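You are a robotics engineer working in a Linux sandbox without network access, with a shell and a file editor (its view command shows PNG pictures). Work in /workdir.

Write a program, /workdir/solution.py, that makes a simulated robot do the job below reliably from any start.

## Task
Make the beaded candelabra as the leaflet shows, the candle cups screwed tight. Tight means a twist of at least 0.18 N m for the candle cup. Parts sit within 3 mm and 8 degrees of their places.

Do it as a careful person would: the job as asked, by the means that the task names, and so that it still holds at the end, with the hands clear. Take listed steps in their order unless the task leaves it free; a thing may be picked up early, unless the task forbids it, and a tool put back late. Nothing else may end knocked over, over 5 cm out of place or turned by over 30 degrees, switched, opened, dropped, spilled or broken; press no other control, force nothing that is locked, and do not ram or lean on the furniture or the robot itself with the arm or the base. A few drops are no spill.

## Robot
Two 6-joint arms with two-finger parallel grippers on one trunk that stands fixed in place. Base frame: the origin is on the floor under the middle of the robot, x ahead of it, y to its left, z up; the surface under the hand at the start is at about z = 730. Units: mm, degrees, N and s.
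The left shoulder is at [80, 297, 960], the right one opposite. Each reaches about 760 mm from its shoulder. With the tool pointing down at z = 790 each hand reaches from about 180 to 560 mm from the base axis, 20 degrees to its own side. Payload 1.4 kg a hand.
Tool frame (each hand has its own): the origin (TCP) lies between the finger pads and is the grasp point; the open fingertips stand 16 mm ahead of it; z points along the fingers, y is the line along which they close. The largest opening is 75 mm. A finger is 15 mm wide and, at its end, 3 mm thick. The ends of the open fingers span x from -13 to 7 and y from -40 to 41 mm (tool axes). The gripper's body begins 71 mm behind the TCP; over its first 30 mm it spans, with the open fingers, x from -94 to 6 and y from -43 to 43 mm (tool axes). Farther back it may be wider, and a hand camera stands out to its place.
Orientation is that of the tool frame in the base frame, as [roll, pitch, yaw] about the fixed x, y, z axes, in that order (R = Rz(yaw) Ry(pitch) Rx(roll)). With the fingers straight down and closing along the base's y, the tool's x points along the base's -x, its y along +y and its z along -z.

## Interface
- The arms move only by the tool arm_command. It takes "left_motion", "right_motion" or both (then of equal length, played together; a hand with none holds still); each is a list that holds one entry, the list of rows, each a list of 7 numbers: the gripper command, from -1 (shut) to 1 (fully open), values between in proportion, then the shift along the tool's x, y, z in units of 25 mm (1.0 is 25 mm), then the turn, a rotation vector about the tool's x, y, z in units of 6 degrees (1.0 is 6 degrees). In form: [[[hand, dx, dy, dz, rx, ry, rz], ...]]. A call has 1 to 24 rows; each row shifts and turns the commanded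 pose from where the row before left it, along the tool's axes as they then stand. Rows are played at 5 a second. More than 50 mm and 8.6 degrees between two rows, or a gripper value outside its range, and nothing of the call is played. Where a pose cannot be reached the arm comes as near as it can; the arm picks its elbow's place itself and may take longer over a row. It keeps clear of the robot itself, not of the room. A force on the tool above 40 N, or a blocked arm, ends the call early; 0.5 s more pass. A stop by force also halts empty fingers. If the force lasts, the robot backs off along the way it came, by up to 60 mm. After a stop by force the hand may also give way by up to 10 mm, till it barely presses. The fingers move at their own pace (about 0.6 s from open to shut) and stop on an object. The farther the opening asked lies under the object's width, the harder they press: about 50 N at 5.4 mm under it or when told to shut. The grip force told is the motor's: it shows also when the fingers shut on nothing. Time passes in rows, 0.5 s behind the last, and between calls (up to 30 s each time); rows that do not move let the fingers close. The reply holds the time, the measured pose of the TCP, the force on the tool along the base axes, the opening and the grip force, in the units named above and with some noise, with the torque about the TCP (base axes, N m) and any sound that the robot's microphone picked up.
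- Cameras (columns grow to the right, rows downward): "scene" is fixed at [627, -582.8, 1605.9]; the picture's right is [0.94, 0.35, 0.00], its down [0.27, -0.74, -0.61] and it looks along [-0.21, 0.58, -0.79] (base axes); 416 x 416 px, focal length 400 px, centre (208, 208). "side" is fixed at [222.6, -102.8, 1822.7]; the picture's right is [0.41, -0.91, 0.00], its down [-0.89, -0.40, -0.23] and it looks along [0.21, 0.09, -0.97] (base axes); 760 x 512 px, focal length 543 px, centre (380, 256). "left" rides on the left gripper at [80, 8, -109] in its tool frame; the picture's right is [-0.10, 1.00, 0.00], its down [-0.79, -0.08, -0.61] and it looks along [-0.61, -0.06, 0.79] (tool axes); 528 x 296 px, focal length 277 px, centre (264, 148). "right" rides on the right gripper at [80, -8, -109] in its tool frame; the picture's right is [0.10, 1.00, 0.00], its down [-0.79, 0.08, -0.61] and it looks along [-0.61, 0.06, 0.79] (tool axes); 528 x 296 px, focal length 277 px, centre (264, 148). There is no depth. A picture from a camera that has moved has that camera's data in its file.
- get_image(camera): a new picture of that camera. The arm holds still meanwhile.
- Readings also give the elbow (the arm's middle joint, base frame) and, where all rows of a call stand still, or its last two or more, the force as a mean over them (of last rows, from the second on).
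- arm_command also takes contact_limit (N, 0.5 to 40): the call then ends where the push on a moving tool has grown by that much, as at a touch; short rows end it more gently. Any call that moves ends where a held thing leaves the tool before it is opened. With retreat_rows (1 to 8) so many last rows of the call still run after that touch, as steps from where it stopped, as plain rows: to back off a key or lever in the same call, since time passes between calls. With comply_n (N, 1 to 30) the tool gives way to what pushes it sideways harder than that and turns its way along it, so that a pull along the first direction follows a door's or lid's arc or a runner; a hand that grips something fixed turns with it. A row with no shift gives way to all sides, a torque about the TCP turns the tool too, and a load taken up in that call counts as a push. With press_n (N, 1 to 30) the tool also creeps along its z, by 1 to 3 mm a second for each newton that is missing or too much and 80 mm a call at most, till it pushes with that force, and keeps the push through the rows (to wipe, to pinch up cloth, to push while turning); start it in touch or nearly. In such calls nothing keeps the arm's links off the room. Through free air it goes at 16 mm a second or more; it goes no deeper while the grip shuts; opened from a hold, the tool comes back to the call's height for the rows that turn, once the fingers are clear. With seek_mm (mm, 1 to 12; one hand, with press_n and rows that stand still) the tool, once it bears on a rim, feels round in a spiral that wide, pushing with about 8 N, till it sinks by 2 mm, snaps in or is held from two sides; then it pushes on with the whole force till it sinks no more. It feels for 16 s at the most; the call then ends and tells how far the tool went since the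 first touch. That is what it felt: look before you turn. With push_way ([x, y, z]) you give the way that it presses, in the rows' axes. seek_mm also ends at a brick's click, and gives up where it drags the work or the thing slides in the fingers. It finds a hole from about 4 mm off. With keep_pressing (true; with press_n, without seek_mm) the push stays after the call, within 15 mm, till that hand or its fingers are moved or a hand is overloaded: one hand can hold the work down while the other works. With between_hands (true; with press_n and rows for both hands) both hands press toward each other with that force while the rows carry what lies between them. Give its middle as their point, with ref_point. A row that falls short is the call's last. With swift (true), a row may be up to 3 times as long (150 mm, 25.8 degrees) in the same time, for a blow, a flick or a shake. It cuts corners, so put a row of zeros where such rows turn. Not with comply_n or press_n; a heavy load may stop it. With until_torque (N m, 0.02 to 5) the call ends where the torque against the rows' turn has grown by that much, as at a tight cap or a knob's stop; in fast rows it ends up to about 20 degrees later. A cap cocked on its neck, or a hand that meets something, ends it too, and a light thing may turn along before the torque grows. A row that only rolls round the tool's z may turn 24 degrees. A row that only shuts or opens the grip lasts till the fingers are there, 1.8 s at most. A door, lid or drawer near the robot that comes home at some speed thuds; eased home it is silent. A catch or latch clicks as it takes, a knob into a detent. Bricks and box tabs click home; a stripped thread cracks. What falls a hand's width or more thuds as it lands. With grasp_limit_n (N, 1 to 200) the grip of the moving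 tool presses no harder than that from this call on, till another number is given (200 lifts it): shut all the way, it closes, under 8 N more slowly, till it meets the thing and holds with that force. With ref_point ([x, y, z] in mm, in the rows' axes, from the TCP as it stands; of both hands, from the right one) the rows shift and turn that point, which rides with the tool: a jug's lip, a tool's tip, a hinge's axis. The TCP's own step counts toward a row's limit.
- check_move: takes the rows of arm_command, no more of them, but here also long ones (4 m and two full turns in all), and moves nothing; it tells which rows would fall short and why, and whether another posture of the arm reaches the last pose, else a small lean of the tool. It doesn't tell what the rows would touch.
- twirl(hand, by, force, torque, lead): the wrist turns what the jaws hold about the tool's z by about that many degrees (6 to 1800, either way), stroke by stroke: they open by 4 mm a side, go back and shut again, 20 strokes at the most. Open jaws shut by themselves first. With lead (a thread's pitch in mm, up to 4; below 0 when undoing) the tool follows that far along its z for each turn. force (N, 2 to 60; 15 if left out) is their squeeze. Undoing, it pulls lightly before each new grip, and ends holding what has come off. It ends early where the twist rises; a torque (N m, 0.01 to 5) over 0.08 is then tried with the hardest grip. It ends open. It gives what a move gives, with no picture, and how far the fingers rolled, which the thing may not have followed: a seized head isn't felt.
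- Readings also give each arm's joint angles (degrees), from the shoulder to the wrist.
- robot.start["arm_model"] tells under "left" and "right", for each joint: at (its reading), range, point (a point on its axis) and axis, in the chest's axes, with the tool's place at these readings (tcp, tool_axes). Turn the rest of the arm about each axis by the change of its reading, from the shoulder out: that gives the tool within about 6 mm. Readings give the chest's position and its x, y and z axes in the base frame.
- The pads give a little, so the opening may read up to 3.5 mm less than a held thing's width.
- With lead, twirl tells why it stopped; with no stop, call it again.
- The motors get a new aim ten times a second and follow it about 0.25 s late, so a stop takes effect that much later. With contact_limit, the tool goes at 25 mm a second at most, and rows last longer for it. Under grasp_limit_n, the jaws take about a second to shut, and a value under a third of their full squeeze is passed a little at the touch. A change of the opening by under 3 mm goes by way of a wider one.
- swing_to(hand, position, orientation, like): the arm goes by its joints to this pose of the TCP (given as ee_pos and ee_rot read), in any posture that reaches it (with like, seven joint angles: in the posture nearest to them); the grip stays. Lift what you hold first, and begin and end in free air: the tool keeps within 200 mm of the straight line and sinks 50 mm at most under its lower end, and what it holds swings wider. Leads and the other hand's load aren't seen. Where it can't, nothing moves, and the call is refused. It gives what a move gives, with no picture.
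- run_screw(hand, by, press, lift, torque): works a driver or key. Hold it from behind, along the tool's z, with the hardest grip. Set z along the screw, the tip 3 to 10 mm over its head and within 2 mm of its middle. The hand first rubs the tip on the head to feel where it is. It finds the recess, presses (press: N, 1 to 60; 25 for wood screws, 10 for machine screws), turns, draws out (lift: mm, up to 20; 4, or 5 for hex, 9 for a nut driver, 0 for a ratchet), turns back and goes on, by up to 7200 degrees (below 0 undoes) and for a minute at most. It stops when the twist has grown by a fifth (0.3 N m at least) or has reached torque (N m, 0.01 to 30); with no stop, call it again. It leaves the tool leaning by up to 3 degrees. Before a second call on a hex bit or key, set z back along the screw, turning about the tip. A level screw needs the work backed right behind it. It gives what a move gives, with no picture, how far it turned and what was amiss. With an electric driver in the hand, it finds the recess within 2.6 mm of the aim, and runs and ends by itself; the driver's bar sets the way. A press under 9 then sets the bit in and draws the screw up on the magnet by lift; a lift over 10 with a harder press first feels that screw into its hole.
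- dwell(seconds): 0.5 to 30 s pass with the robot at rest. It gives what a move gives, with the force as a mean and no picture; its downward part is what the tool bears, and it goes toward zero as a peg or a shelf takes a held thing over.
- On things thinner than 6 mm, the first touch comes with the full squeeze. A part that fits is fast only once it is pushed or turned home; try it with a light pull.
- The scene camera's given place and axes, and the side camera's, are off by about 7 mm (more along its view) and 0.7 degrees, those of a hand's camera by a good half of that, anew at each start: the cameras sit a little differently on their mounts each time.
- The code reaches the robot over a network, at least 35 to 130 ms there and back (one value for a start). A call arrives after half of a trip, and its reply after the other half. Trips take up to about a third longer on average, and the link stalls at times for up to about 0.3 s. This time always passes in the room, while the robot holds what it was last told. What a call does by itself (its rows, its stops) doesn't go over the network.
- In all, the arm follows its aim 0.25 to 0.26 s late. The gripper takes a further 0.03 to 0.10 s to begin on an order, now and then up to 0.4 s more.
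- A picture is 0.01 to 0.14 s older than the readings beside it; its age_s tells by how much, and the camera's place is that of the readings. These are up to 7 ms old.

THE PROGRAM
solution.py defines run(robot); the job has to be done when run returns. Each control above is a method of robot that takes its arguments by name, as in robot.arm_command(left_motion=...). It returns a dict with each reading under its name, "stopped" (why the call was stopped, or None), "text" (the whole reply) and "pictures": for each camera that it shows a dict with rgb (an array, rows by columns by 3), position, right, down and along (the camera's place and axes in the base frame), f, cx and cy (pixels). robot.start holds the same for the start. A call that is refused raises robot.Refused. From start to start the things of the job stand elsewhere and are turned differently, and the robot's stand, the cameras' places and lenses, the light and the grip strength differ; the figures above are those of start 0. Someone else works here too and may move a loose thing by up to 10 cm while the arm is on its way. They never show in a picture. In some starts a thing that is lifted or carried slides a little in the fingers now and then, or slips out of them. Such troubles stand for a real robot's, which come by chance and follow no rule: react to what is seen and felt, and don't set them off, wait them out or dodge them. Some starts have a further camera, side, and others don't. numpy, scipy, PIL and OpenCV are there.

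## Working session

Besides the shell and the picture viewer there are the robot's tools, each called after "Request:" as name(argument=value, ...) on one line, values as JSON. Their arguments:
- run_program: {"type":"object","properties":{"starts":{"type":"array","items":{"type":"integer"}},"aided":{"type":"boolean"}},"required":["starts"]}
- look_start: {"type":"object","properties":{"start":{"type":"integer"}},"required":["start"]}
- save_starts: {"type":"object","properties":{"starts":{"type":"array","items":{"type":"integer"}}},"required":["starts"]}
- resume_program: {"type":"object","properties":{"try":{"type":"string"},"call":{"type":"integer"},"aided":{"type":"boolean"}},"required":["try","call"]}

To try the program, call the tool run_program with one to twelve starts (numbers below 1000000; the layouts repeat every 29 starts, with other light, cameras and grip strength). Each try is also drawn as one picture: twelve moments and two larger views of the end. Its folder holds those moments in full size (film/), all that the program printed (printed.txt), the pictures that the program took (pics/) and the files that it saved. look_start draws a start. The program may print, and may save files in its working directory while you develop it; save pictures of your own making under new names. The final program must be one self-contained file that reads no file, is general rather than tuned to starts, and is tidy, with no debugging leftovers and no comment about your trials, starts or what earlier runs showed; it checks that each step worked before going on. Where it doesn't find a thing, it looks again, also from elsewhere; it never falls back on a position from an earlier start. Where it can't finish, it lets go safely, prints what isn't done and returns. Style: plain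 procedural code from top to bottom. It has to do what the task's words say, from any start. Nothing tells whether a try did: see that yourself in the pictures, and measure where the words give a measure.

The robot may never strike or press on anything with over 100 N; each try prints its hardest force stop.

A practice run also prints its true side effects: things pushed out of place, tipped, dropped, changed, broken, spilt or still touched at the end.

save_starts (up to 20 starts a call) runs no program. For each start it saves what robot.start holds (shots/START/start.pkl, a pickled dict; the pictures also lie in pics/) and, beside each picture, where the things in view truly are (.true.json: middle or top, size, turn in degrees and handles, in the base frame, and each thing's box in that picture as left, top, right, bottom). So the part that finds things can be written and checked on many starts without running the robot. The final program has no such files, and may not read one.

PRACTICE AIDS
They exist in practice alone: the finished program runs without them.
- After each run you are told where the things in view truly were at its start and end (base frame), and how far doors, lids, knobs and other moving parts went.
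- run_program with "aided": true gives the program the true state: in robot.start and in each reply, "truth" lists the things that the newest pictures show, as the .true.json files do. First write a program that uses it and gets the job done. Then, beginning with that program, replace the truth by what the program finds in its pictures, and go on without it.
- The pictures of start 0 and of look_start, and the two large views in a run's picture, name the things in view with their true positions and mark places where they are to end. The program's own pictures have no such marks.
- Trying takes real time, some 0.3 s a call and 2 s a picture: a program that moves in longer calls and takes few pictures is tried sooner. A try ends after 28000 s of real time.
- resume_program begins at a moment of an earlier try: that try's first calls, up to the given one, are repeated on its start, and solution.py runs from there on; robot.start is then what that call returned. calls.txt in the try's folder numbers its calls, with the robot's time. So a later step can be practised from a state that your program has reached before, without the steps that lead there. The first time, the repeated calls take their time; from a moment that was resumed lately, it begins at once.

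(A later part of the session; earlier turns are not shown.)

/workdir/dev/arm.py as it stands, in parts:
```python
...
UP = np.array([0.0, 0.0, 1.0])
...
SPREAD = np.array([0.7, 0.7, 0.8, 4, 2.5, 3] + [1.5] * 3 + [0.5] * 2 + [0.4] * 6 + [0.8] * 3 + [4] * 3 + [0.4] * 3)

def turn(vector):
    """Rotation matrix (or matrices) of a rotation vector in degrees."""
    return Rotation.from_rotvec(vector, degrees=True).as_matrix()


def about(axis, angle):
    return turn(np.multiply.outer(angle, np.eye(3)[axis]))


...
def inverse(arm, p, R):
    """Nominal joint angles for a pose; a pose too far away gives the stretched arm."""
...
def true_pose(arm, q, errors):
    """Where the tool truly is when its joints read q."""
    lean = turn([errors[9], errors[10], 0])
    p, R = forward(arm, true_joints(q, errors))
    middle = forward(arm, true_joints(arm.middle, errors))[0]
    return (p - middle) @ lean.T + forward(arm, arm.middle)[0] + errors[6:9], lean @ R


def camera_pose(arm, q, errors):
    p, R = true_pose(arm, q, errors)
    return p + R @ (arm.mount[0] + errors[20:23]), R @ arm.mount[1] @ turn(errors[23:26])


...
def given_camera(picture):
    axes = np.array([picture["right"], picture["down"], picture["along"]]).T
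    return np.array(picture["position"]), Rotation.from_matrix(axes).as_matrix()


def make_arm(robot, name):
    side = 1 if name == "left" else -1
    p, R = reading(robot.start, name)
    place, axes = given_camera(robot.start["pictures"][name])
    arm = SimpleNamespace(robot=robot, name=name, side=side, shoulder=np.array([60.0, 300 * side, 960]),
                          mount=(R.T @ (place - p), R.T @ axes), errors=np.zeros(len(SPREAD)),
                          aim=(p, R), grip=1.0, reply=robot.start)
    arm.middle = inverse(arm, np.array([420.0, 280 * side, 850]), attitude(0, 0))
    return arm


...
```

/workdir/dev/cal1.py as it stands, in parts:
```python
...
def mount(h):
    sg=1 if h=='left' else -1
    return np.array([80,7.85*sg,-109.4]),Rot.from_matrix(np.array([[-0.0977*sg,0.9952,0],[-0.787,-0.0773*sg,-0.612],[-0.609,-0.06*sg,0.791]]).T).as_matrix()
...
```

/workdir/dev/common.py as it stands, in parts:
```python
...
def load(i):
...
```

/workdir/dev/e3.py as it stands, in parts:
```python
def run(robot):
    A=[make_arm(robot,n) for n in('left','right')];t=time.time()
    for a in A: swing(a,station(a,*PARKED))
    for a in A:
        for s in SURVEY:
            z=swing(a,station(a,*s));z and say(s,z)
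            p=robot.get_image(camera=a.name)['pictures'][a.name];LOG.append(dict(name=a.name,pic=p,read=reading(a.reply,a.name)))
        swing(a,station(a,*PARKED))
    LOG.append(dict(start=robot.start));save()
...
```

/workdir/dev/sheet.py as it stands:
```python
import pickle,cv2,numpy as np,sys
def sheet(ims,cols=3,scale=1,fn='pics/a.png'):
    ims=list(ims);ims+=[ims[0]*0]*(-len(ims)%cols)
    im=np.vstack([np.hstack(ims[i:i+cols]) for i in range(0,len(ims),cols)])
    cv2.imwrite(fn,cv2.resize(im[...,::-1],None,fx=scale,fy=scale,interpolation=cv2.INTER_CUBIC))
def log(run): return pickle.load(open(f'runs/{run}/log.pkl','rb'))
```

View /workdir/pics/a.png

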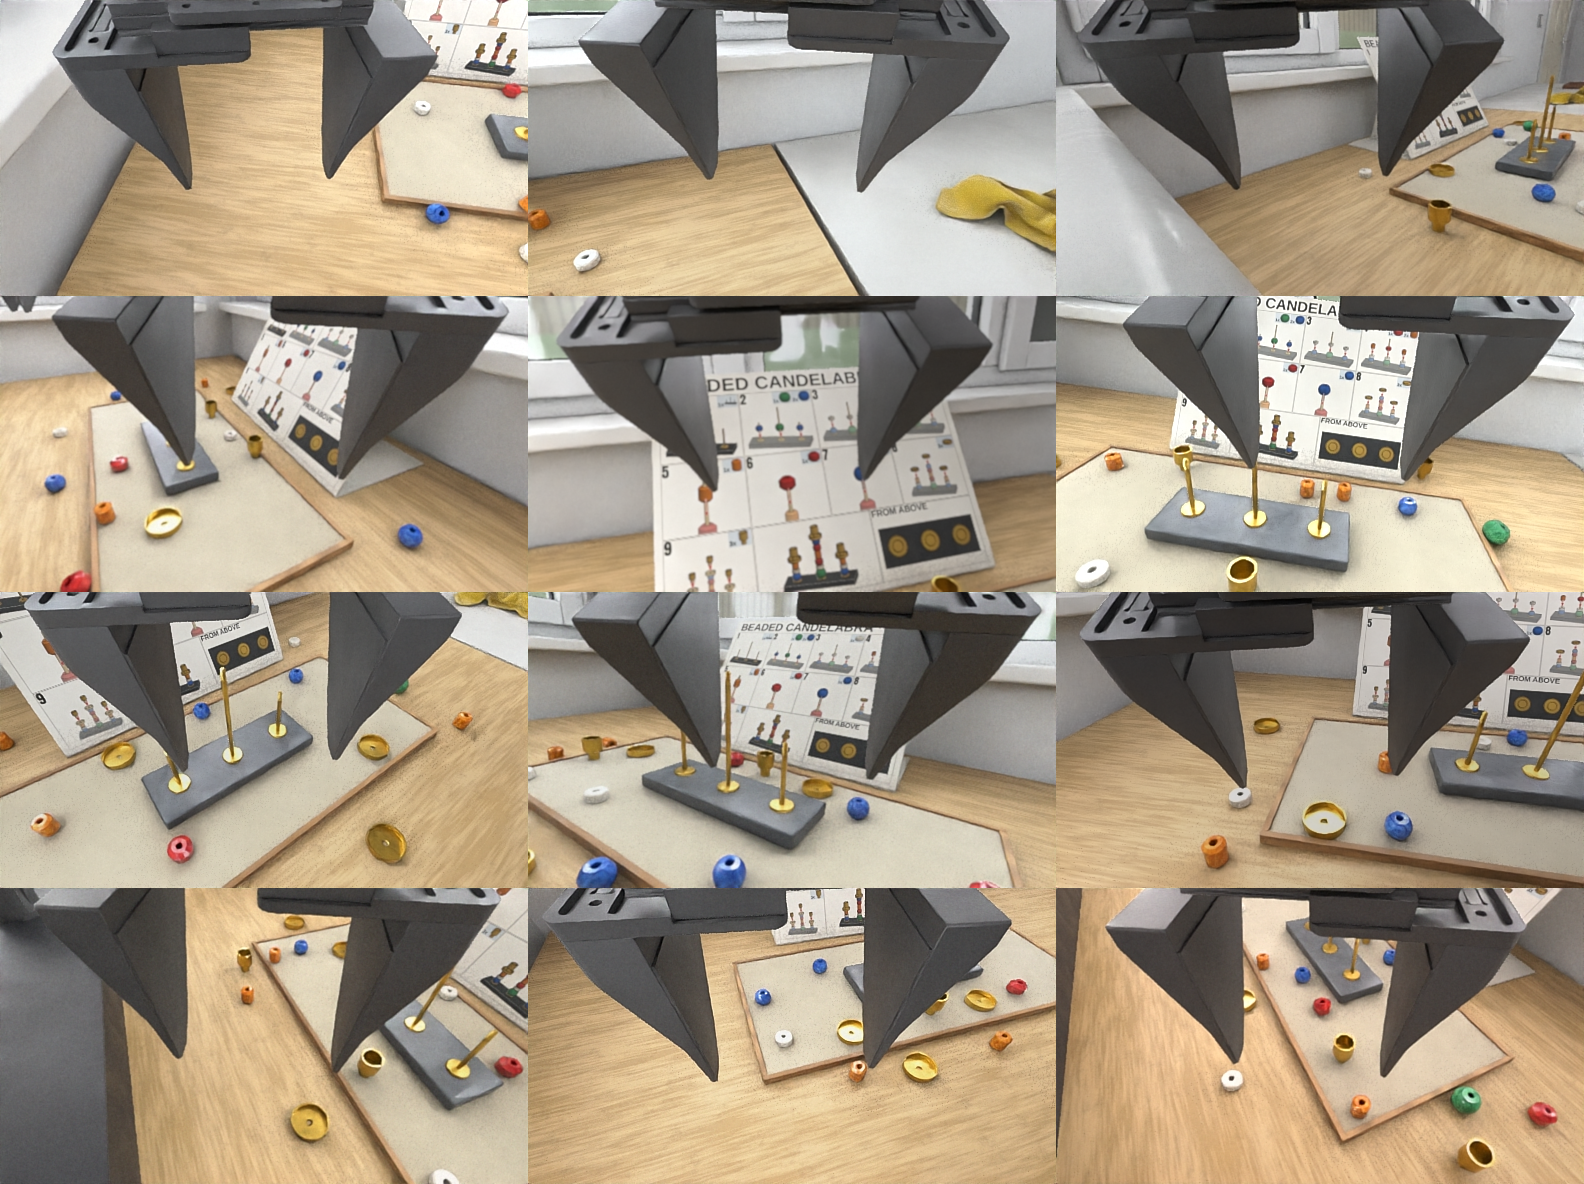

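```bash
cd /workdir; cat > dev/vis.py <<'E'


# ---------------------------------------------------------------- shapes

def ball(radius, height):
    return [(np.sqrt(radius ** 2 - z ** 2), z) for z in np.linspace(-height / 2, height / 2, 9)]


def shape(colour, *solids, marks=None):
    """A thing of revolution: convex solids of (radius, height) rings, and circles on its face."""
    top = max(z for solid in solids for _, z in solid)
    return SimpleNamespace(colour=colour, solids=solids, half=top, marks=[(3.7, top)] if marks is None else marks,
                           radius=max(r for solid in solids for r, _ in solid))


SHAPES = {
    "blue": shape("blue", ball(13, 21)),
    "green": shape("green", ball(16, 26)),
    "red": shape("red", [(8, -10), (13, -3), (13, 3), (8, 10)]),
    "orange": shape("orange", [(8.7, -12), (10, -7), (10, 7), (8.7, 12)]),
    "white": shape("white", [(10.5, -6), (12, -3.5), (12, 3.5), (10.5, 6)]),
    "dish": shape("brass", [(22.5, -5), (22.5, 5)], marks=[(21, 5), (3.7, -2.5)]),
    "cup": shape("brass", [(7, -18), (7, -6)], [(11, -7), (13.5, -5), (13.5, 18)], marks=[(11.3, 18)]),
    "collar": shape("brass", [(13.5, -1.5), (13.5, 1.5)], marks=[]),
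}
CIRCLE = np.array([[np.cos(a), np.sin(a), 0] for a in np.linspace(0, 2 * np.pi, 48, endpoint=False)])
# One finger and its slide in the tool frame; y counts outward from the pad.
FINGER = np.array([[6, 0, 15], [6, 2, 15], [-5, 0, 15], [6, 7, -10], [6, 24, -56], [6, 24, -70], [6, 0, -70],
                   [-42, 0, -34], [-60, 0, -38], [-60, 24, -70]], float)
SLIDE = np.array(list(itertools.product((7, -70), (-36, 24), (-64, -85))), float)


def frame_of(axis):
    """A rotation that takes the vertical to this axis."""
    across = np.cross(UP, axis)
    size = np.linalg.norm(across)
    return turn((across / size if size > 1e-9 else np.array([1.0, 0, 0])) * np.degrees(np.arctan2(size, axis[2])))


def project(camera, points):
    local = (points - camera[0]) @ camera[1]
    return local[..., :2] / np.maximum(local[..., 2:], 1) * FOCAL + PRINCIPAL


def on_level(camera, pixel, height):
    way = np.append((pixel - PRINCIPAL) / FOCAL, 1) @ camera[1].T
    return camera[0] + way * (height - camera[0][2]) / min(way[2], -0.05)


FOCAL, PRINCIPAL = 277.0, np.array([263.5, 147.5])


def along_polygon(corners, count):
    """Evenly spaced points on an open polygon, and its direction at them."""
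    length = np.append(0, np.cumsum(np.linalg.norm(np.diff(corners, axis=0), axis=1)))
    at = np.linspace(0, length[-1], 2 * count + 1)
    points = np.stack([np.interp(at, length, column) for column in corners.T], -1)
    return points[1::2], points[2::2] - points[:-1:2]


def inside_hull(hull, pixels, margin):
    sides = np.roll(hull, -1, 0) - hull
    outward = sides[:, ::-1] * [1, -1] / (np.linalg.norm(sides, axis=1, keepdims=True) + 1e-9)
    return (np.einsum("pkd,kd->pk", pixels[:, None] - hull, outward) < -margin).all(1)


def outline(camera, kind, centre, axis=UP):
    """Points and directions of a thing's silhouette, then the same for the marks on its face."""
    form = SHAPES[kind]
    if form.colour != "brass" and axis @ (camera[0] - centre) < 0:
        axis = -axis
    ring = CIRCLE @ frame_of(axis).T
    hulls = []
    for solid in form.solids:
        cloud = np.concatenate([centre + r * ring + z * axis for r, z in solid])
        hulls.append(cloud[cv2.convexHull(project(camera, cloud).astype(np.float32), returnPoints=False)[:, 0]])
    pieces = []
    for hull in hulls:
        points, ways = along_polygon(np.vstack([hull, hull[:1]]), 48)
        shown = np.ones(len(points), bool)
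        for other in hulls:
            if other is not hull:
                shown &= ~inside_hull(project(camera, other), project(camera, points), -0.5)
        pieces.append((points[shown], ways[shown]))
    marks = [(np.zeros((0, 3)), np.zeros((0, 3)))]
    for r, z in form.marks:
        sight = camera[0] - centre - z * axis
        if sight @ axis / np.linalg.norm(sight) > (0.15 if z > 0 else 0.45):
            marks.append(along_polygon(centre + z * axis + r * np.vstack([ring, ring[:1]]), 16))
    return [np.concatenate(column) for column in zip(*pieces)], [np.concatenate(column) for column in zip(*marks)]


# ---------------------------------------------------------------- pictures

def hand_camera(arm):
    """The hand's camera in its tool frame."""
    return arm.mount[0] + arm.errors[20:23], arm.mount[1] @ turn(arm.errors[23:26])


def finger_points(points, opening, side):
    return (points + [0, opening / 2, 0]) * [1, side, 1]


def settle_view(view):
    """Bring a view's camera and the mask of the gripper up to the arm's newest calibration."""
    arm = view.arm
    view.camera = camera_pose(arm, view.q, arm.errors)
    view.tool = true_pose(arm, view.q, arm.errors)
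    view.gripper = np.zeros(view.rgb.shape[:2], np.uint8)
    for side, solid in itertools.product((1, -1), (FINGER, SLIDE)):
        corners = project(hand_camera(arm), finger_points(solid, view.opening, side))
        cv2.fillConvexPoly(view.gripper, cv2.convexHull(np.round(corners).astype(np.int32)), 1)
    view.free = 1 - cv2.dilate(view.gripper, np.ones((3, 3))).astype(np.float32)


def make_view(arm, picture, opening):
    place, axes = given_camera(picture)
    R = axes @ arm.mount[1].T
    view = SimpleNamespace(arm=arm, q=inverse(arm, place - R @ arm.mount[0], R), rgb=picture["rgb"], opening=opening)
    settle_view(view)
    smooth = cv2.GaussianBlur(view.rgb.astype(np.float32), (0, 0), 0.7)
    log = np.log(smooth + 8)
    tone = np.dstack([log[..., 0] - log[..., 1], log[..., 1] - log[..., 2], log.mean(2)])
    grey = tone[cv2.erode(view.gripper, np.ones((9, 9))) > 0]
    view.tone = tone - np.median(grey[grey[:, 2] < np.percentile(grey[:, 2], 75)], 0)
    contrast = (smooth - 0.5 * smooth.mean(2, keepdims=True)) / np.median(smooth[view.free > 0])
    dx, dy = (cv2.Scharr(contrast, cv2.CV_32F, *order) / 32 for order in ((1, 0), (0, 1)))
    view.slopes = np.dstack([(dx * dx).sum(2), (dx * dy).sum(2), (dy * dy).sum(2)])
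    return view


def take_view(arm):
    picture = arm.robot.get_image(camera=arm.name)["pictures"][arm.name]
    return make_view(arm, picture, arm.reply[arm.name + "_width"])


def likeness(tone, colour):
    """From 0 to 1, how well tones (log red/green, log green/blue, log brightness) fit a colour."""
    a, b, light = np.moveaxis(tone, -1, 0)
    margins = {
        "blue": lambda: [(-a - b - 0.3) / 0.2, (-b - 0.15) / 0.15],
        "green": lambda: [(-a - 0.2) / 0.15, (b - 0.05) / 0.15],
        "red": lambda: [(a - 0.33) / 0.2, (0.3 * a - b) / 0.15],
        "orange": lambda: [(a - 0.28) / 0.12, (b - 0.38) / 0.15, (2.6 * a - 0.05 - b) / 0.2, (b - 0.6 * a) / 0.15],
        "white": lambda: [(0.06 - b) / 0.08, (b + 0.12) / 0.1, (light - 0.6) / 0.3],
        "brass": lambda: [(b - 2.2 * a - 0.1) / 0.2, (a + 0.1) / 0.1, (b - 0.2) / 0.15],
        "slate": lambda: [(0.03 - b) / 0.06, (b + 0.25) / 0.1, (0.9 - light) / 0.2],
    }[colour]()
    return np.clip(0.5 + np.min(margins, 0), 0, 1)


def sample(image, pixels):
    flat = pixels.reshape(len(pixels), -1, 2).astype(np.float32)
    return cv2.remap(image, flat, None, cv2.INTER_LINEAR).reshape(pixels.shape[:-1] + image.shape[2:])


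def drawn(camera, points, ways):
    """Pixels of edge points and the edge's normals there."""
    pixels = project(camera, points)
    along = project(camera, points + 0.01 * ways) - pixels
    return pixels, along[:, ::-1] * [1, -1] / (np.linalg.norm(along, axis=1, keepdims=True) + 1e-12)


def edge_strength(view, pixels, normals):
    """Slope of the picture across and along edges with these normals; pixels is (edge, place, 2)."""
    xx, xy, yy = np.moveaxis(sample(view.slopes, pixels), -1, 0)
    nx, ny = normals[:, :1], normals[:, 1:]
    across = np.maximum(xx * nx * nx + 2 * xy * nx * ny + yy * ny * ny, 0)
    return np.sqrt(across), np.sqrt(np.maximum(xx + yy - across, 0))


def edge_score(view, pixels, normals, seen=1.0):
    across, along = edge_strength(view, pixels, normals)
    weight = seen * np.ones_like(across)
    return (weight * (across - along) / (across + along + 0.02)).sum(0) / (weight.sum(0) + 2)


def shifts_within(reach):
    steps = np.arange(-np.ceil(reach), np.ceil(reach) + 1)
    grid = np.stack(np.meshgrid(steps, steps), -1).reshape(-1, 2)
    return grid[np.linalg.norm(grid, axis=1) <= reach + 0.5]


def match(view, kind, centre, axis=UP, reach=4):
    """Best score of a thing within reach pixels of a place, and its shift; None if it can't be seen there."""
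    middle = project(view.camera, centre)
    if (centre - view.camera[0]) @ view.camera[1][:, 2] < 60 or (np.abs(middle - PRINCIPAL) > PRINCIPAL).any():
        return None
    edge, marks = outline(view.camera, kind, centre, axis)
    pixels, normals = drawn(view.camera, *edge)
    shifts = shifts_within(reach)
    seen = sample(view.free, pixels[:, None] + shifts)
    if seen.mean() < 0.6:
        return None
    score = edge_score(view, pixels[:, None] + shifts, normals, seen)
    if len(marks[0]):
        spots, across = drawn(view.camera, *marks)
        spots = spots[:, None] + shifts
        score = 0.75 * score + 0.25 * edge_score(view, spots, across, sample(view.free, spots))
    size = np.linalg.norm(pixels - middle, axis=1).mean()
    for sign, band in ((0.3, pixels - 0.2 * size * normals), (0.2, (pixels + middle) / 2),
                       (-0.5, pixels + (2 + 0.1 * size) * normals)):
        spots = band[::2, None] + shifts
        seen = sample(view.free, spots)
        score += sign * (seen * likeness(sample(view.tone, spots), SHAPES[kind].colour)).sum(0) / (seen.sum(0) + 1)
    best = np.argmax(score)
    return score[best], shifts[best]


def edge_offsets(view, pixels, normals, reach=2.5):
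    """How far along its normal each edge point truly lies, and how much that can be trusted."""
    steps = np.arange(-reach, reach + 0.01, 0.25)
    across, along = edge_strength(view, pixels[:, None] + steps[:, None] * normals[:, None], normals)
    strength = np.maximum(across - 0.7 * along, 0)
    peak = np.argmax(strength * np.exp(-(steps / reach) ** 2), 1)
    top = strength[np.arange(len(peak)), peak]
    weight = np.maximum(strength - 0.6 * top[:, None], 0) * (np.abs(steps - steps[peak][:, None]) < 1.6)
    return (weight * steps).sum(1) / (weight.sum(1) + 1e-9), top / (top + 0.03)


def fit_edges(view, points, ways, motions, spread, masked=True):
    """Least-squares amounts of some motions (each a shift per point) that lay edge points on the picture's edges.
    Also gives the information matrix of the picture about those amounts."""
    amounts, prior = np.zeros(len(motions)), np.diag(1 / np.square(spread))
    for reach in (3, 2, 2):
        moved = points + np.tensordot(amounts, motions, 1)
        pixels, normals = drawn(view.camera, moved, ways)
        slope = np.einsum("mpd,pd->pm", project(view.camera, moved + 0.1 * motions) - pixels, normals) / 0.1
        offsets, trust = edge_offsets(view, pixels, normals, reach)
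        if masked:
            trust *= sample(view.free, pixels[:, None])[:, 0]
        step = np.zeros(len(motions))
        for scale in (3, 1, 0.6, 0.6):
            weight = trust / (1 + ((offsets - slope @ step) / scale) ** 2)
            information = slope.T * weight @ slope
            step = np.linalg.solve(information + prior, slope.T @ (weight * offsets) - prior @ amounts)
        amounts += step
    return amounts, information


def shifted(view, centre, shift):
    """The place at the same depth that shows this many pixels away."""
    depth = (centre - view.camera[0]) @ view.camera[1][:, 2]
    return centre + view.camera[1][:, :2] @ shift * depth / FOCAL


def sighting(view, kind, centre, axis=UP, reach=4):
    """A thing as one view shows it near a place: score, middle, and the information about that middle."""
    found = match(view, kind, centre, axis, reach)
    if found is None:
        return None
    centre = shifted(view, centre, found[1])
    points, ways = outline(view.camera, kind, centre, axis)[0]
    step, information = fit_edges(view, points, ways, np.eye(3)[:, None] + 0 * points, [15, 15, 15])
    return SimpleNamespace(view=view, kind=kind, score=found[0], centre=centre + step, information=information,
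                           pixel=project(view.camera, centre + step))


def from_above(views, colour, height, step=3.0):
    """The table as these views show it from above: its grid, and the likeness to a colour on it."""
    grid = np.stack(np.meshgrid(np.arange(220, 850, step), np.arange(-580, 580, step), [height], indexing="ij"), -1)[:, :, 0]
    total, weight = np.zeros(grid.shape[:2], np.float32), np.full(grid.shape[:2], 1e-3, np.float32)
    for view in views:
        pixels = project(view.camera, grid)
        distance = np.linalg.norm(grid - view.camera[0], axis=-1)
        seen = sample(view.free, pixels) * np.minimum(250 / distance, 1.3) ** 4 * (distance < 520)
        total += seen * likeness(sample(view.tone, pixels), colour)
        weight += seen
    return grid, total / weight, weight


def guesses(views, kind, count):
    """The likeliest places of a kind of part, by colour alone."""
    form = SHAPES[kind]
    grid, colour, _ = from_above(views, form.colour, 735 + form.half)
    blob = cv2.GaussianBlur(colour, (0, 0), form.radius / 5) - cv2.GaussianBlur(colour, (0, 0), form.radius / 2)
    peaks = (blob == cv2.dilate(blob, np.ones((9, 9)))) & (blob > 0.06)
    return grid[peaks][np.argsort(-blob[peaks])[:count]]
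E
cat > dev/off.py <<'E'
import sys;sys.path.insert(0,'dev')
import pickle,time,os,common
def source(*names): return ''.join(open(f'/workdir/dev/{n}.py').read() for n in names)
NAME={'blue':'blue','gree':'green','red ':'red','oran':'orange','whit':'white','drip':'dish','cand':'cup'}
S009=(1,3,5,6,11,15,16,18,21,27,31,36)
def load9(s,G):
    from types import SimpleNamespace
    import numpy as np
    L=pickle.load(open(f'/workdir/runs/009_start{s}/log.pkl','rb'));rob=SimpleNamespace(start=L[-1]['start'])
    A={n:G['make_arm'](rob,n) for n in('left','right')}
    V=[G['make_view'](A[x['name']],x['pic'],75) for x in L[:-1]]
    T=[(NAME[x['name'][:4]],np.array(x['centre']),x['tilt']) for x in common.load(s)[1]]
    return list(A.values()),V,T
def draw(G,view,items,im=None):
    import cv2,numpy as np
    im=view.rgb.copy() if im is None else im;k=im.shape[1]/528
    for kind,c,*ax in items:
        if (c-view.camera[0])@view.camera[1][:,2]<60: continue
        for (P,W),col in zip(G['outline'](view.camera,kind,c,*ax),((255,0,255),(0,255,255))):
            for u in (G['project'](view.camera,P)+.5)*k-.5:
                if (abs(u)<3000).all(): cv2.circle(im,(int(round(u[0]*8)),int(round(u[1]*8))),int(3*k),col,-1,cv2.LINE_AA,3)
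    return im
E
cat > dev/t1.py <<'E'
from off import *
from sheet import sheet
exec(source('arm','mov','vis'))
np.set_printoptions(precision=2,suppress=True,linewidth=200)
ims=[]
for s in (5,27):
    t=time.time();A,V,T=load9(s,globals());print('views',time.time()-t)
    for v in V[5:8]+V[21:24]:
        t=time.time();items=[]
        for kind in ('blue','green','red','orange'):
            for g in guesses([v],kind,4):
                x=sighting(v,kind,g,reach=7)
                if x: items.append((kind,x.centre));print(kind,round(x.score,2),x.centre.round(),end='; ')
        print(round(time.time()-t,2))
        im=draw(globals(),v,items);im[cv2.morphologyEx(v.gripper,cv2.MORPH_GRADIENT,np.ones((2,2)))>0]=(0,255,0);ims.append(im[::-1,::-1])
sheet(ims)
E
python3 dev/t1.py | cut -c1-400
```

```text
views 0.5201501846313477
blue 0.68 [ 630. -168.  750.]; green 0.99 [ 593. -280.  752.]; red 0.61 [ 462. -330.  745.]; orange 0.99 [ 463. -149.  747.]; orange 1.0 [ 520. -201.  743.]; orange 0.17 [ 617. -163.  758.]; 0.04
blue 1.13 [420.  62. 743.]; blue 1.09 [485. 140. 746.]; red 0.93 [442. -82. 754.]; orange 0.2 [ 356. -117.  786.]; orange 0.1 [552. 286. 739.]; orange 0.22 [ 357. -136.  755.]; 0.04
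blue 1.1 [487. 140. 745.]; blue 1.05 [424.  62. 745.]; red 0.94 [448. -84. 748.]; orange 0.9 [ 465. -154.  747.]; orange 0.88 [ 528. -217.  739.]; orange 0.97 [ 468. -160.  743.]; orange 0.79 [ 520. -205.  744.]; 0.04
blue 1.02 [415.  14. 749.]; red 0.94 [ 433. -130.  755.]; orange 0.43 [367. 126. 754.]; orange 0.79 [ 453. -191.  745.]; orange 0.01 [389. -55. 750.]; 0.04
blue 1.02 [418.  29. 738.]; blue 0.95 [ 608. -219.  733.]; red 0.91 [ 430. -124.  746.]; red 0.83 [ 427. -352.  752.]; orange 0.92 [ 447. -181.  740.]; orange 0.91 [ 497. -233.  736.]; orange -0.07 [ 371. -297.  736.]; orange -0.05 [ 372. -233.  739.]; 0.04
green 0.99 [ 575. -317.  739.]; red 1.0 [ 443. -113.  742.]; red 0.95 [ 438. -345.  747.]; orange 0.94 [ 455. -168.  736.]; orange 0.88 [ 499. -227.  744.]; 0.03
views 0.565507173538208
red 0.51 [594. -99. 753.]; orange 0.24 [ 612. -100.  737.]; orange 0.12 [708.   2. 756.]; 0.03
blue 1.03 [686. 256. 741.]; green 1.06 [ 354. -179.  747.]; red 0.96 [ 602. -102.  746.]; orange 0.09 [386.  24. 740.]; orange 0.08 [388.  -8. 734.]; 0.03
blue 0.99 [691. 257. 735.]; blue 1.0 [ 427. -281.  758.]; blue 0.26 [754.  11. 734.]; red 0.86 [ 618. -114.  741.]; 0.03
red 0.96 [ 593. -119.  758.]; orange 0.87 [336. 140. 746.]; orange 0.87 [419. 217. 750.]; orange 0.31 [361. 212. 763.]; 0.03
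blue 0.95 [ 427. -289.  742.]; green 1.0 [ 353. -176.  742.]; red 0.95 [ 588. -117.  753.]; orange 0.79 [ 407. -373.  750.]; orange 0.75 [335. 142. 747.]; orange -0.04 [ 384. -269.  755.]; orange -0.05 [ 389. -224.  752.]; 0.04
blue 1.09 [ 420. -288.  752.]; green 0.96 [ 349. -187.  757.]; red 0.95 [ 681. -337.  741.]; red 0.86 [ 594. -119.  748.]; orange 1.0 [ 410. -373.  748.]; orange 0.39 [426. -52. 769.]; 0.04
```

View /workdir/pics/a.png

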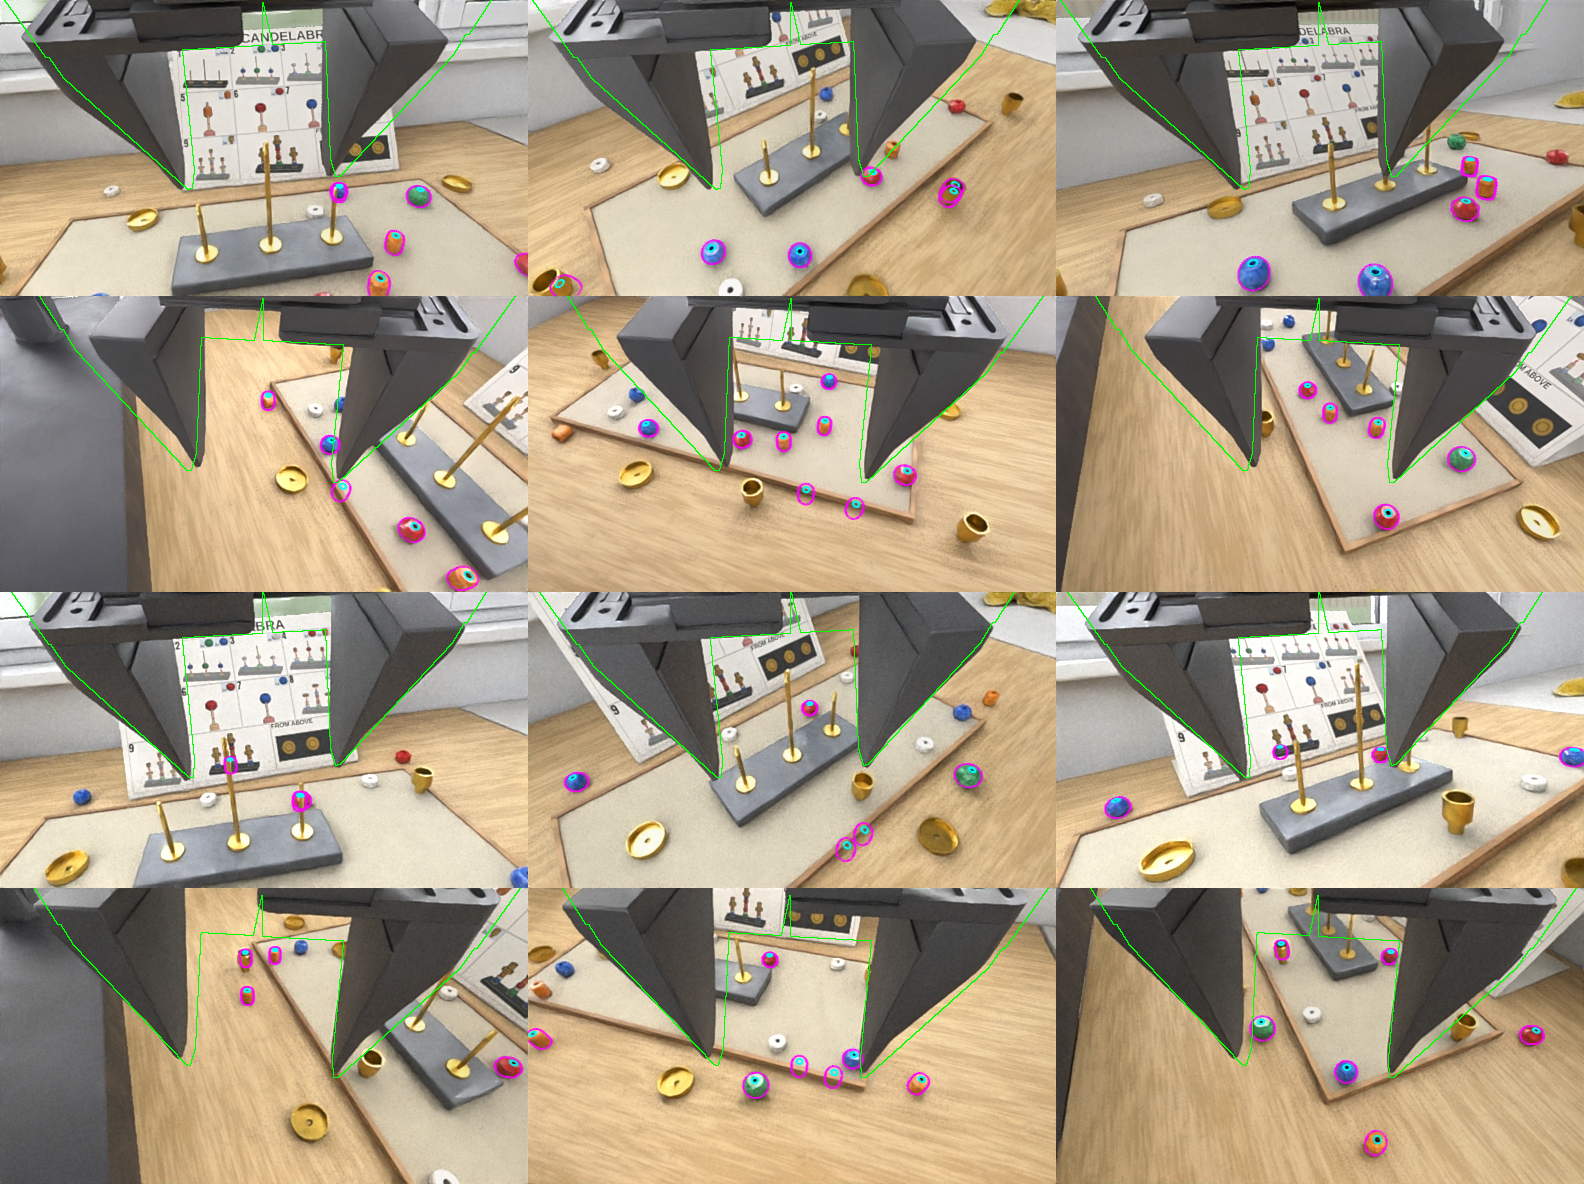

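```bash
cd /workdir; python3 - <<'E'
s=open('dev/vis.py').read()
a=s.index('    contrast = (smooth');b=s.index('    return view\n\n\ndef take_view')
s=s[:a]+'    view.slopes = slopes_of(smooth)\n'+s[b:]
s=s.replace('def make_view','''def slopes_of(image):
    """Products of a picture's colour gradients, from which the slope in any direction follows."""
    contrast = (image - 0.5 * image.mean(2, keepdims=True)) / np.median(image[:110])
    dx, dy = (cv2.Scharr(contrast, cv2.CV_32F, *order) / 32 for order in ((1, 0), (0, 1)))
    return np.dstack([(dx * dx).sum(2), (dx * dy).sum(2), (dy * dy).sum(2)])


def make_view''')
open('dev/vis.py','w').write(s)
E
cat > dev/cal.py <<'E'


# ---------------------------------------------------------------- the map and the calibration

NEEDED = {"blue": 3, "green": 1, "red": 2, "orange": 3, "white": 3, "dish": 3, "cup": 3}
TABLE, TRAY_TOP, BASE_TOP, COLLAR_TOP = 730.0, 739.0, 757.0, 760.0
TRAY, BASE = np.array([136.0, 300]), np.array([37.0, 114])
ROD_SPACING, ROD_RADIUS = 78.0, 3.0
ROD_TIP = {-1: 831.5, 0: 897.5, 1: 831.5}
FINGERTIP = np.array([6.0, 1, 15])
FINGER_RIM = np.array([[6, 12.5, -28], [6, 7, -10], [6, 2, 15], [6, 0, 15], [-5, 0, 15], [-25, 0, -13]], float)


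def on_base(base, points):
    """Points of the candelabra's own frame (heights as they are) in the base frame; base is x, y and yaw."""
    return np.asarray(points) @ about(2, base[2]).T + [base[0], base[1], 0]


def off_base(base, points):
    return (points - [base[0], base[1], 0]) @ about(2, base[2])


def rod_point(base, rod, height):
    return on_base(base, [0, rod * ROD_SPACING, height])


def ground(base, place):
    """Height of what lies under a place, and the distance to the nearest step in it."""
    local = np.abs(off_base(base, place)[:2])
    tray, slab = (local - TRAY).max(), (local - BASE).max()
    return (BASE_TOP if slab < 0 else TRAY_TOP if tray < 0 else TABLE), min(abs(tray), abs(slab))


def find_fingertips(arm, views):
    """Pixels of the two open fingertips, which stand still while all behind them blurs."""
    still = np.mean([view.rgb for view in views], 0).astype(np.float32)
    view = SimpleNamespace(camera=hand_camera(arm), slopes=slopes_of(cv2.GaussianBlur(still, (0, 0), 0.7)))
    tips = []
    for side in (1, -1):
        points, ways = along_polygon(finger_points(FINGER_RIM, 75, side), 60)
        pixels, normals = drawn(view.camera, points, ways)
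        tip = finger_points(FINGERTIP, 75, side)
        shifts = shifts_within(28)
        rough = shifts[np.argmax(edge_score(view, pixels[:, None] + shifts, normals))]
        move = shifted(view, tip, rough) - tip
        across = view.camera[1].T[:2]
        step = fit_edges(view, points + move, ways, across[:, None] + 0 * points, [3, 3], masked=False)[0]
        tips.append(project(view.camera, tip + move + step @ across))
    return np.array(tips)


def adjust(arms, marks, base=None):
    """Fit both arms' errors, the marks' places and the base to all sightings of the marks."""
    seen = [(index, s) for index, mark in enumerate(marks) for s in mark.sightings]
    loose = np.array([mark.rod is None for mark in marks], bool)
    start = np.array([mark.centre for mark in marks]).reshape(-1, 3)
    slack = np.array([[100, 100, mark.slack] for mark in marks]).reshape(-1, 3)[loose]
    fixed = np.array([[0, mark.rod * ROD_SPACING, mark.centre[2]] for mark in marks if mark.rod is not None])
    tips = np.array([finger_points(FINGERTIP, 75, side) for side in (1, -1)])
    own = [[(index, s) for index, s in seen if s.view.arm is arm] for arm in arms]
    data = [(np.array([index for index, _ in rows], int), np.array([s.view.q for _, s in rows]).reshape(-1, 6),
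             np.array([s.pixel for _, s in rows]).reshape(-1, 2)) for rows in own]
    count = len(SPREAD) * len(arms)

    def unpack(x):
        places = start.copy()
        places[loose] += x[count + 3:].reshape(-1, 3)
        if len(fixed):
            places[~loose] = on_base(base + x[count:count + 3], fixed)
        return x[:count].reshape(len(arms), -1) * SPREAD + USUAL, places

    def misfit(x):
        errors, places = unpack(x)
        pixels = []
        for arm, error, (index, q, pixel) in zip(arms, errors, data):
            mount = (arm.mount[0] + error[20:23], arm.mount[1] @ turn(error[23:26]))
            pixels.append(2 * (project(mount, tips) - arm.tips))
            if len(index):
                p, R = camera_pose(arm, q, error)
                local = np.einsum("ni,nij->nj", places[index] - p, R)
                pixels.append(local[:, :2] / local[:, 2:] * FOCAL + PRINCIPAL - pixel)
        pixels = np.concatenate(pixels).ravel()
        return np.concatenate([pixels / (1 + pixels ** 2 / 2) ** 0.3, x[:count], x[count:count + 3] / 100,
                               (x[count + 3:].reshape(-1, 3) / slack).ravel()])

    first = np.concatenate([(arm.errors - USUAL) / SPREAD for arm in arms] + [np.zeros(3 + 3 * loose.sum())])
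    x = least_squares(misfit, first, ftol=1e-4, max_nfev=25).x
    errors, places = unpack(x)
    for arm, error in zip(arms, errors):
        arm.errors = error
    for mark, place in zip(marks, places):
        mark.centre = place
    return None if base is None else base + x[count:count + 3]


def align_wrist(arm, sightings):
    """Search for the wrist's zeros at which this arm's views agree best on where the beads lie."""
    q = np.array([s.view.q for s in sightings])
    ways = np.array([np.append((s.pixel - PRINCIPAL) / FOCAL, 1) for s in sightings])
    heights = np.array([735 + SHAPES[s.kind].half for s in sightings])
    pairs = np.array([[a.kind == b.kind and a.view is not b.view for a in sightings] for b in sightings])

    def agreement(errors):
        p, R = camera_pose(arm, q, errors)
        way = np.einsum("nij,nj->ni", R, ways)
        places = p + way * ((heights - p[:, 2]) / way[:, 2])[:, None]
        return (pairs / (1 + ((places[:, None] - places) ** 2).sum(-1) / 64)).sum()

    grid = itertools.product(range(-10, 11, 2), range(-6, 7, 2), range(-8, 9, 2))
    arm.errors = max((np.r_[arm.errors[:3], zeros, arm.errors[6:]] for zeros in grid), key=agreement)


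def gather(sightings, gap):
    """Group sightings of one kind that point to the same place."""
    marks = []
    for s in sorted(sightings, key=lambda s: -s.information.trace()):
        place = on_level(s.view.camera, s.pixel, 735 + SHAPES[s.kind].half)
        near = [m for m in marks if m.kind == s.kind and np.linalg.norm(m.centre - place) < gap]
        if not near:
            marks.append(SimpleNamespace(kind=s.kind, centre=place, sightings=[s], slack=5, rod=None))
        elif all(other.view is not s.view for other in near[0].sightings):
            near[0].sightings.append(s)
    return [mark for mark in marks if len(mark.sightings) > 1]


def fuse(sightings, guess, spread):
    """The place that several sightings and a guess agree on."""
    total = np.diag(1 / np.square(spread))
    pull = total @ guess
    for s in sightings:
        weight = np.linalg.inv(4 * np.linalg.inv(s.information + 1e-4 * np.eye(3)) + 0.5 * np.eye(3))
        total, pull = total + weight, pull + weight @ s.centre
    return np.linalg.solve(total, pull)


def examine(views, kind, guess, reach=12):
    """A part of this kind as the views show it within reach mm of a guess."""
    centre = guess
    for slack in (reach, 3):
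        seen = [sighting(view, kind, centre, reach=slack * FOCAL / np.linalg.norm(centre - view.camera[0]))
                for view in views if np.linalg.norm(centre - view.camera[0]) < 520]
        seen = sorted((s for s in seen if s), key=lambda s: -s.score)
        if not seen:
            return None
        good = [s for s in seen if s.score > 0.7 * seen[0].score] or seen[:1]
        centre = fuse(good, guess, [50, 50, 6])
    score = np.mean([s.score for s in seen[:len(seen) // 2 + 1]])
    return SimpleNamespace(kind=kind, centre=centre, sightings=good, score=score, slack=5, rod=None)


def find_base(views):
    """Place and yaw of the slate base, or None."""
    grid, slate, _ = from_above(views, "slate", BASE_TOP)
    brass = cv2.GaussianBlur(from_above(views, "brass", COLLAR_TOP)[1], (0, 0), 2)
    pad = np.mgrid[-48:49, -48:49].transpose(1, 2, 0) * 3.0
    best = (0, None)
    for yaw in range(-30, 31, 3):
        local = pad @ about(2, yaw)[:2, :2]
        rods = np.hypot(local[..., 0], np.abs(np.abs(local[..., 1]) - ROD_SPACING / 2) - ROD_SPACING / 2) < 7
        rods &= np.abs(np.abs(local[..., 1]) - ROD_SPACING / 2) > 20
        slab = (np.abs(local) < BASE).all(-1)
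        score = cv2.filter2D(slate, -1, slab / slab.sum()) + cv2.filter2D(brass, -1, rods / rods.sum())
        if score.max() > best[0]:
            best = (score.max(), np.append(grid.reshape(-1, 3)[score.argmax(), :2], yaw))
    return best[1] if best[0] > 0.7 else None


def find_parts(views, base, wanted):
    """The loose parts of the wanted kinds that the views show, the surest first."""
    found = []
    for kind, count in wanted.items():
        for guess in guesses(views, kind, count + (10 if SHAPES[kind].colour == "brass" else 5)):
            part = examine(views, kind, guess)
            if part and part.score > 0.4 and ground(base, part.centre)[0] < BASE_TOP:
                found.append(part)
    parts = []
    for part in sorted(found, key=lambda part: -part.score):
        apart = all(np.linalg.norm(part.centre - other.centre) > 20 for other in parts)
        if apart and sum(other.kind == part.kind for other in parts) < wanted[part.kind]:
            parts.append(part)
    return parts


def calibrate(arms, views):
    """Learn both arms' errors from their views of the table. Gives the base and the parts."""
    for arm in arms:
        arm.tips = find_fingertips(arm, [view for view in views if view.arm is arm])
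    adjust(arms, [])
    beads = []
    for view in views:
        settle_view(view)
        for kind in ("blue", "green", "red", "orange"):
            seen = [sighting(view, kind, guess, reach=7) for guess in guesses([view], kind, 4)]
            beads += [s for s in seen if s and s.score > 0.6]
    for arm in arms:
        align_wrist(arm, [s for s in beads if s.view.arm is arm])
    for gap in (25, 15):
        for view in views:
            settle_view(view)
        adjust(arms, gather(beads, gap))
    for view in views:
        settle_view(view)
    base = find_base(views)
    if base is None:
        return None, []
    parts = find_parts(views, base, NEEDED)
    for part in parts:
        height, step = ground(base, part.centre)
        if step > SHAPES[part.kind].radius + 5:
            part.centre[2], part.slack = height + SHAPES[part.kind].half, 0.5
    collars = [examine(views, "collar", rod_point(base, rod, COLLAR_TOP - 1.5)) for rod in (-1, 0, 1)]
    for rod, collar in zip((-1, 0, 1), collars):
        collar.rod, collar.centre[2] = rod, COLLAR_TOP - 1.5
    base = adjust(arms, parts + collars, base)
    for view in views:
        settle_view(view)
    return base, parts
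E
cat >> dev/arm.py <<'E'
E
python3 - <<'E'
s=open('/workdir/dev/arm.py').read()
s=s.replace('''

def turn(vector)''','''USUAL = np.zeros(len(SPREAD))


def turn(vector)''',1).replace("errors=np.zeros(len(SPREAD))","errors=USUAL")
open('/workdir/dev/arm.py','w').write(s)
E
cat > dev/t2.py <<'E'
from off import *
exec(source('arm','mov','vis','cal'))
np.set_printoptions(precision=1,suppress=True,linewidth=200)
from multiprocessing import Pool
def one(s):
    t=time.time();A,V,T=load9(s,globals())
    base,parts=calibrate(A,V)
    E=[];miss=[];used=set()
    for k,P,tilt in T:
        c=[p for p in parts if p.kind==k and np.linalg.norm(p.centre-P)<15]
        if c: E.append(c[0].centre-P);used.add(id(c[0]))
        else: miss.append((k,P,tilt))
    res=[np.abs(project(x.view.camera,p.centre)-x.pixel).mean() for p in parts for x in p.sightings]
    pickle.dump(([a.errors for a in A],base,[(p.kind,p.centre) for p in parts],[a.tips for a in A]),open(f'runs/009_start{s}/cal.pkl','wb'))
    return f"{s} {time.time()-t:.0f}s base {base} n {len(parts)} res {np.mean(res):.2f}/{len(res)} err {np.mean(E,0)} {np.std(E,0)} low {[(p.kind,round(float(p.score),2)) for p in parts[-2:]]} miss {miss} extra {[(p.kind,p.centre.round(),round(float(p.score),2)) for p in parts if id(p) not in used and p.kind!='cup']} mp {A[0].errors[20:23]} {A[1].errors[20:23]}"
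for r in Pool(2).map(one,S009): print(r)
E
OMP_NUM_THREADS=1 python3 dev/t2.py
```

```text
1 6s base [530.9 -55.8   0.2] n 18 res 0.49/119 err [-0.5 -0.8 -0.2] [0.7 0.7 0.8] low [('white', 0.85), ('white', 0.76)] miss [] extra [] mp [ 3.2 -2.9 -9.6] [ 0.2 -1.   0.9]
3 6s base [531.2  45.    0.5] n 18 res 0.46/112 err [-0.3 -0.8  0.1] [0.9 0.6 0.3] low [('dish', 0.89), ('white', 0.78)] miss [] extra [] mp [ 2.3  0.5 -7.1] [-0.9 -1.2 -1. ]
5 6s base [530.3 -54.7   0.3] n 18 res 0.50/110 err [-1.   0.2  0. ] [1.  0.6 0.8] low [('orange', 0.54), ('white', 0.5)] miss [('white', array([ 598., -134.,  745.]), 0)] extra [('white', array([734., -81., 736.]), 0.5)] mp [ 1.5 -4.7 -2.2] [ 5.7  3.6 -5.2]
6 5s base [531.8  45.8   0.1] n 17 res 0.39/101 err [0.3 1.  0. ] [0.8 1.2 0.5] low [('dish', 0.87), ('red', 0.85)] miss [('white', array([636.,  44., 745.]), 0)] extra [] mp [ 3.1 -1.8 -9.2] [-2.2 -1.   3.6]
11 6s base [530.   45.5   0.3] n 18 res 0.46/101 err [-1.4  0.5  0. ] [1.2 0.7 0.3] low [('dish', 0.84), ('white', 0.54)] miss [('white', array([ 536., -164.,  745.]), 0)] extra [('white', array([707.,  49., 736.]), 0.54)] mp [-4.3 -1.4 -2.6] [-2.8  2.5 -3.1]
15 6s base [530.6  96.    0.5] n 18 res 0.67/111 err [-0.3  1.   0. ] [0.6 0.3 0.3] low [('white', 0.47), ('white', 0.46)] miss [('white', array([328., 272., 736.]), 0), ('white', array([440., 227., 745.]), 0)] extra [('white', array([709.,  -5., 736.]), 0.47), ('white', array([690., -71., 736.]), 0.46)] mp [-2.4  0.1  0.3] [0.5 3.4 2.6]
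16 6s base [530.4  43.7  -0.1] n 18 res 0.43/98 err [-1.  -0.7 -0. ] [0.9 0.5 0.2] low [('white', 0.85), ('orange', 0.79)] miss [] extra [] mp [ 2.3 -1.8  1.9] [-0.4 -2.1 -5.9]
18 6s base [531.8  45.    0.2] n 18 res 0.49/116 err [ 0.  -0.1  0.2] [0.7 1.2 0.5] low [('cup', 0.92), ('orange', 0.6)] miss [] extra [] mp [-5.4  0.2  3.2] [-4.7 -1.9  3.6]
21 6s base [579.9  -3.8   0.1] n 18 res 0.46/111 err [-1.6  1.  -0.1] [0.9 0.6 0.6] low [('orange', 0.8), ('white', 0.65)] miss [] extra [] mp [-6.4 -0.9 -2.6] [-5.6 -2.3 -0. ]
27 6s base [530.6  -4.3   0.2] n 18 res 0.47/107 err [-0.6  0.5  0. ] [1.1 0.8 0.3] low [('white', 0.81), ('white', 0.74)] miss [] extra [] mp [-1.6 -2.  -1.1] [-1.  -2.2  6.2]
31 6s base [531.  -55.    0.1] n 18 res 0.54/115 err [-0.6  0.1  0.1] [1.  0.8 0.2] low [('white', 0.89), ('orange', 0.88)] miss [] extra [] mp [-6.3 -0.4  1.7] [-0.5  1.7 -1.2]
36 6s base [530.4 -55.3  -0.2] n 18 res 0.53/109 err [-1.1 -0.4  0.1] [1.  0.6 0.3] low [('white', 0.9), ('orange', 0.89)] miss [] extra [] mp [ 6.1 -0.4 -6.2] [-1.  -3.2 -2.6]
```

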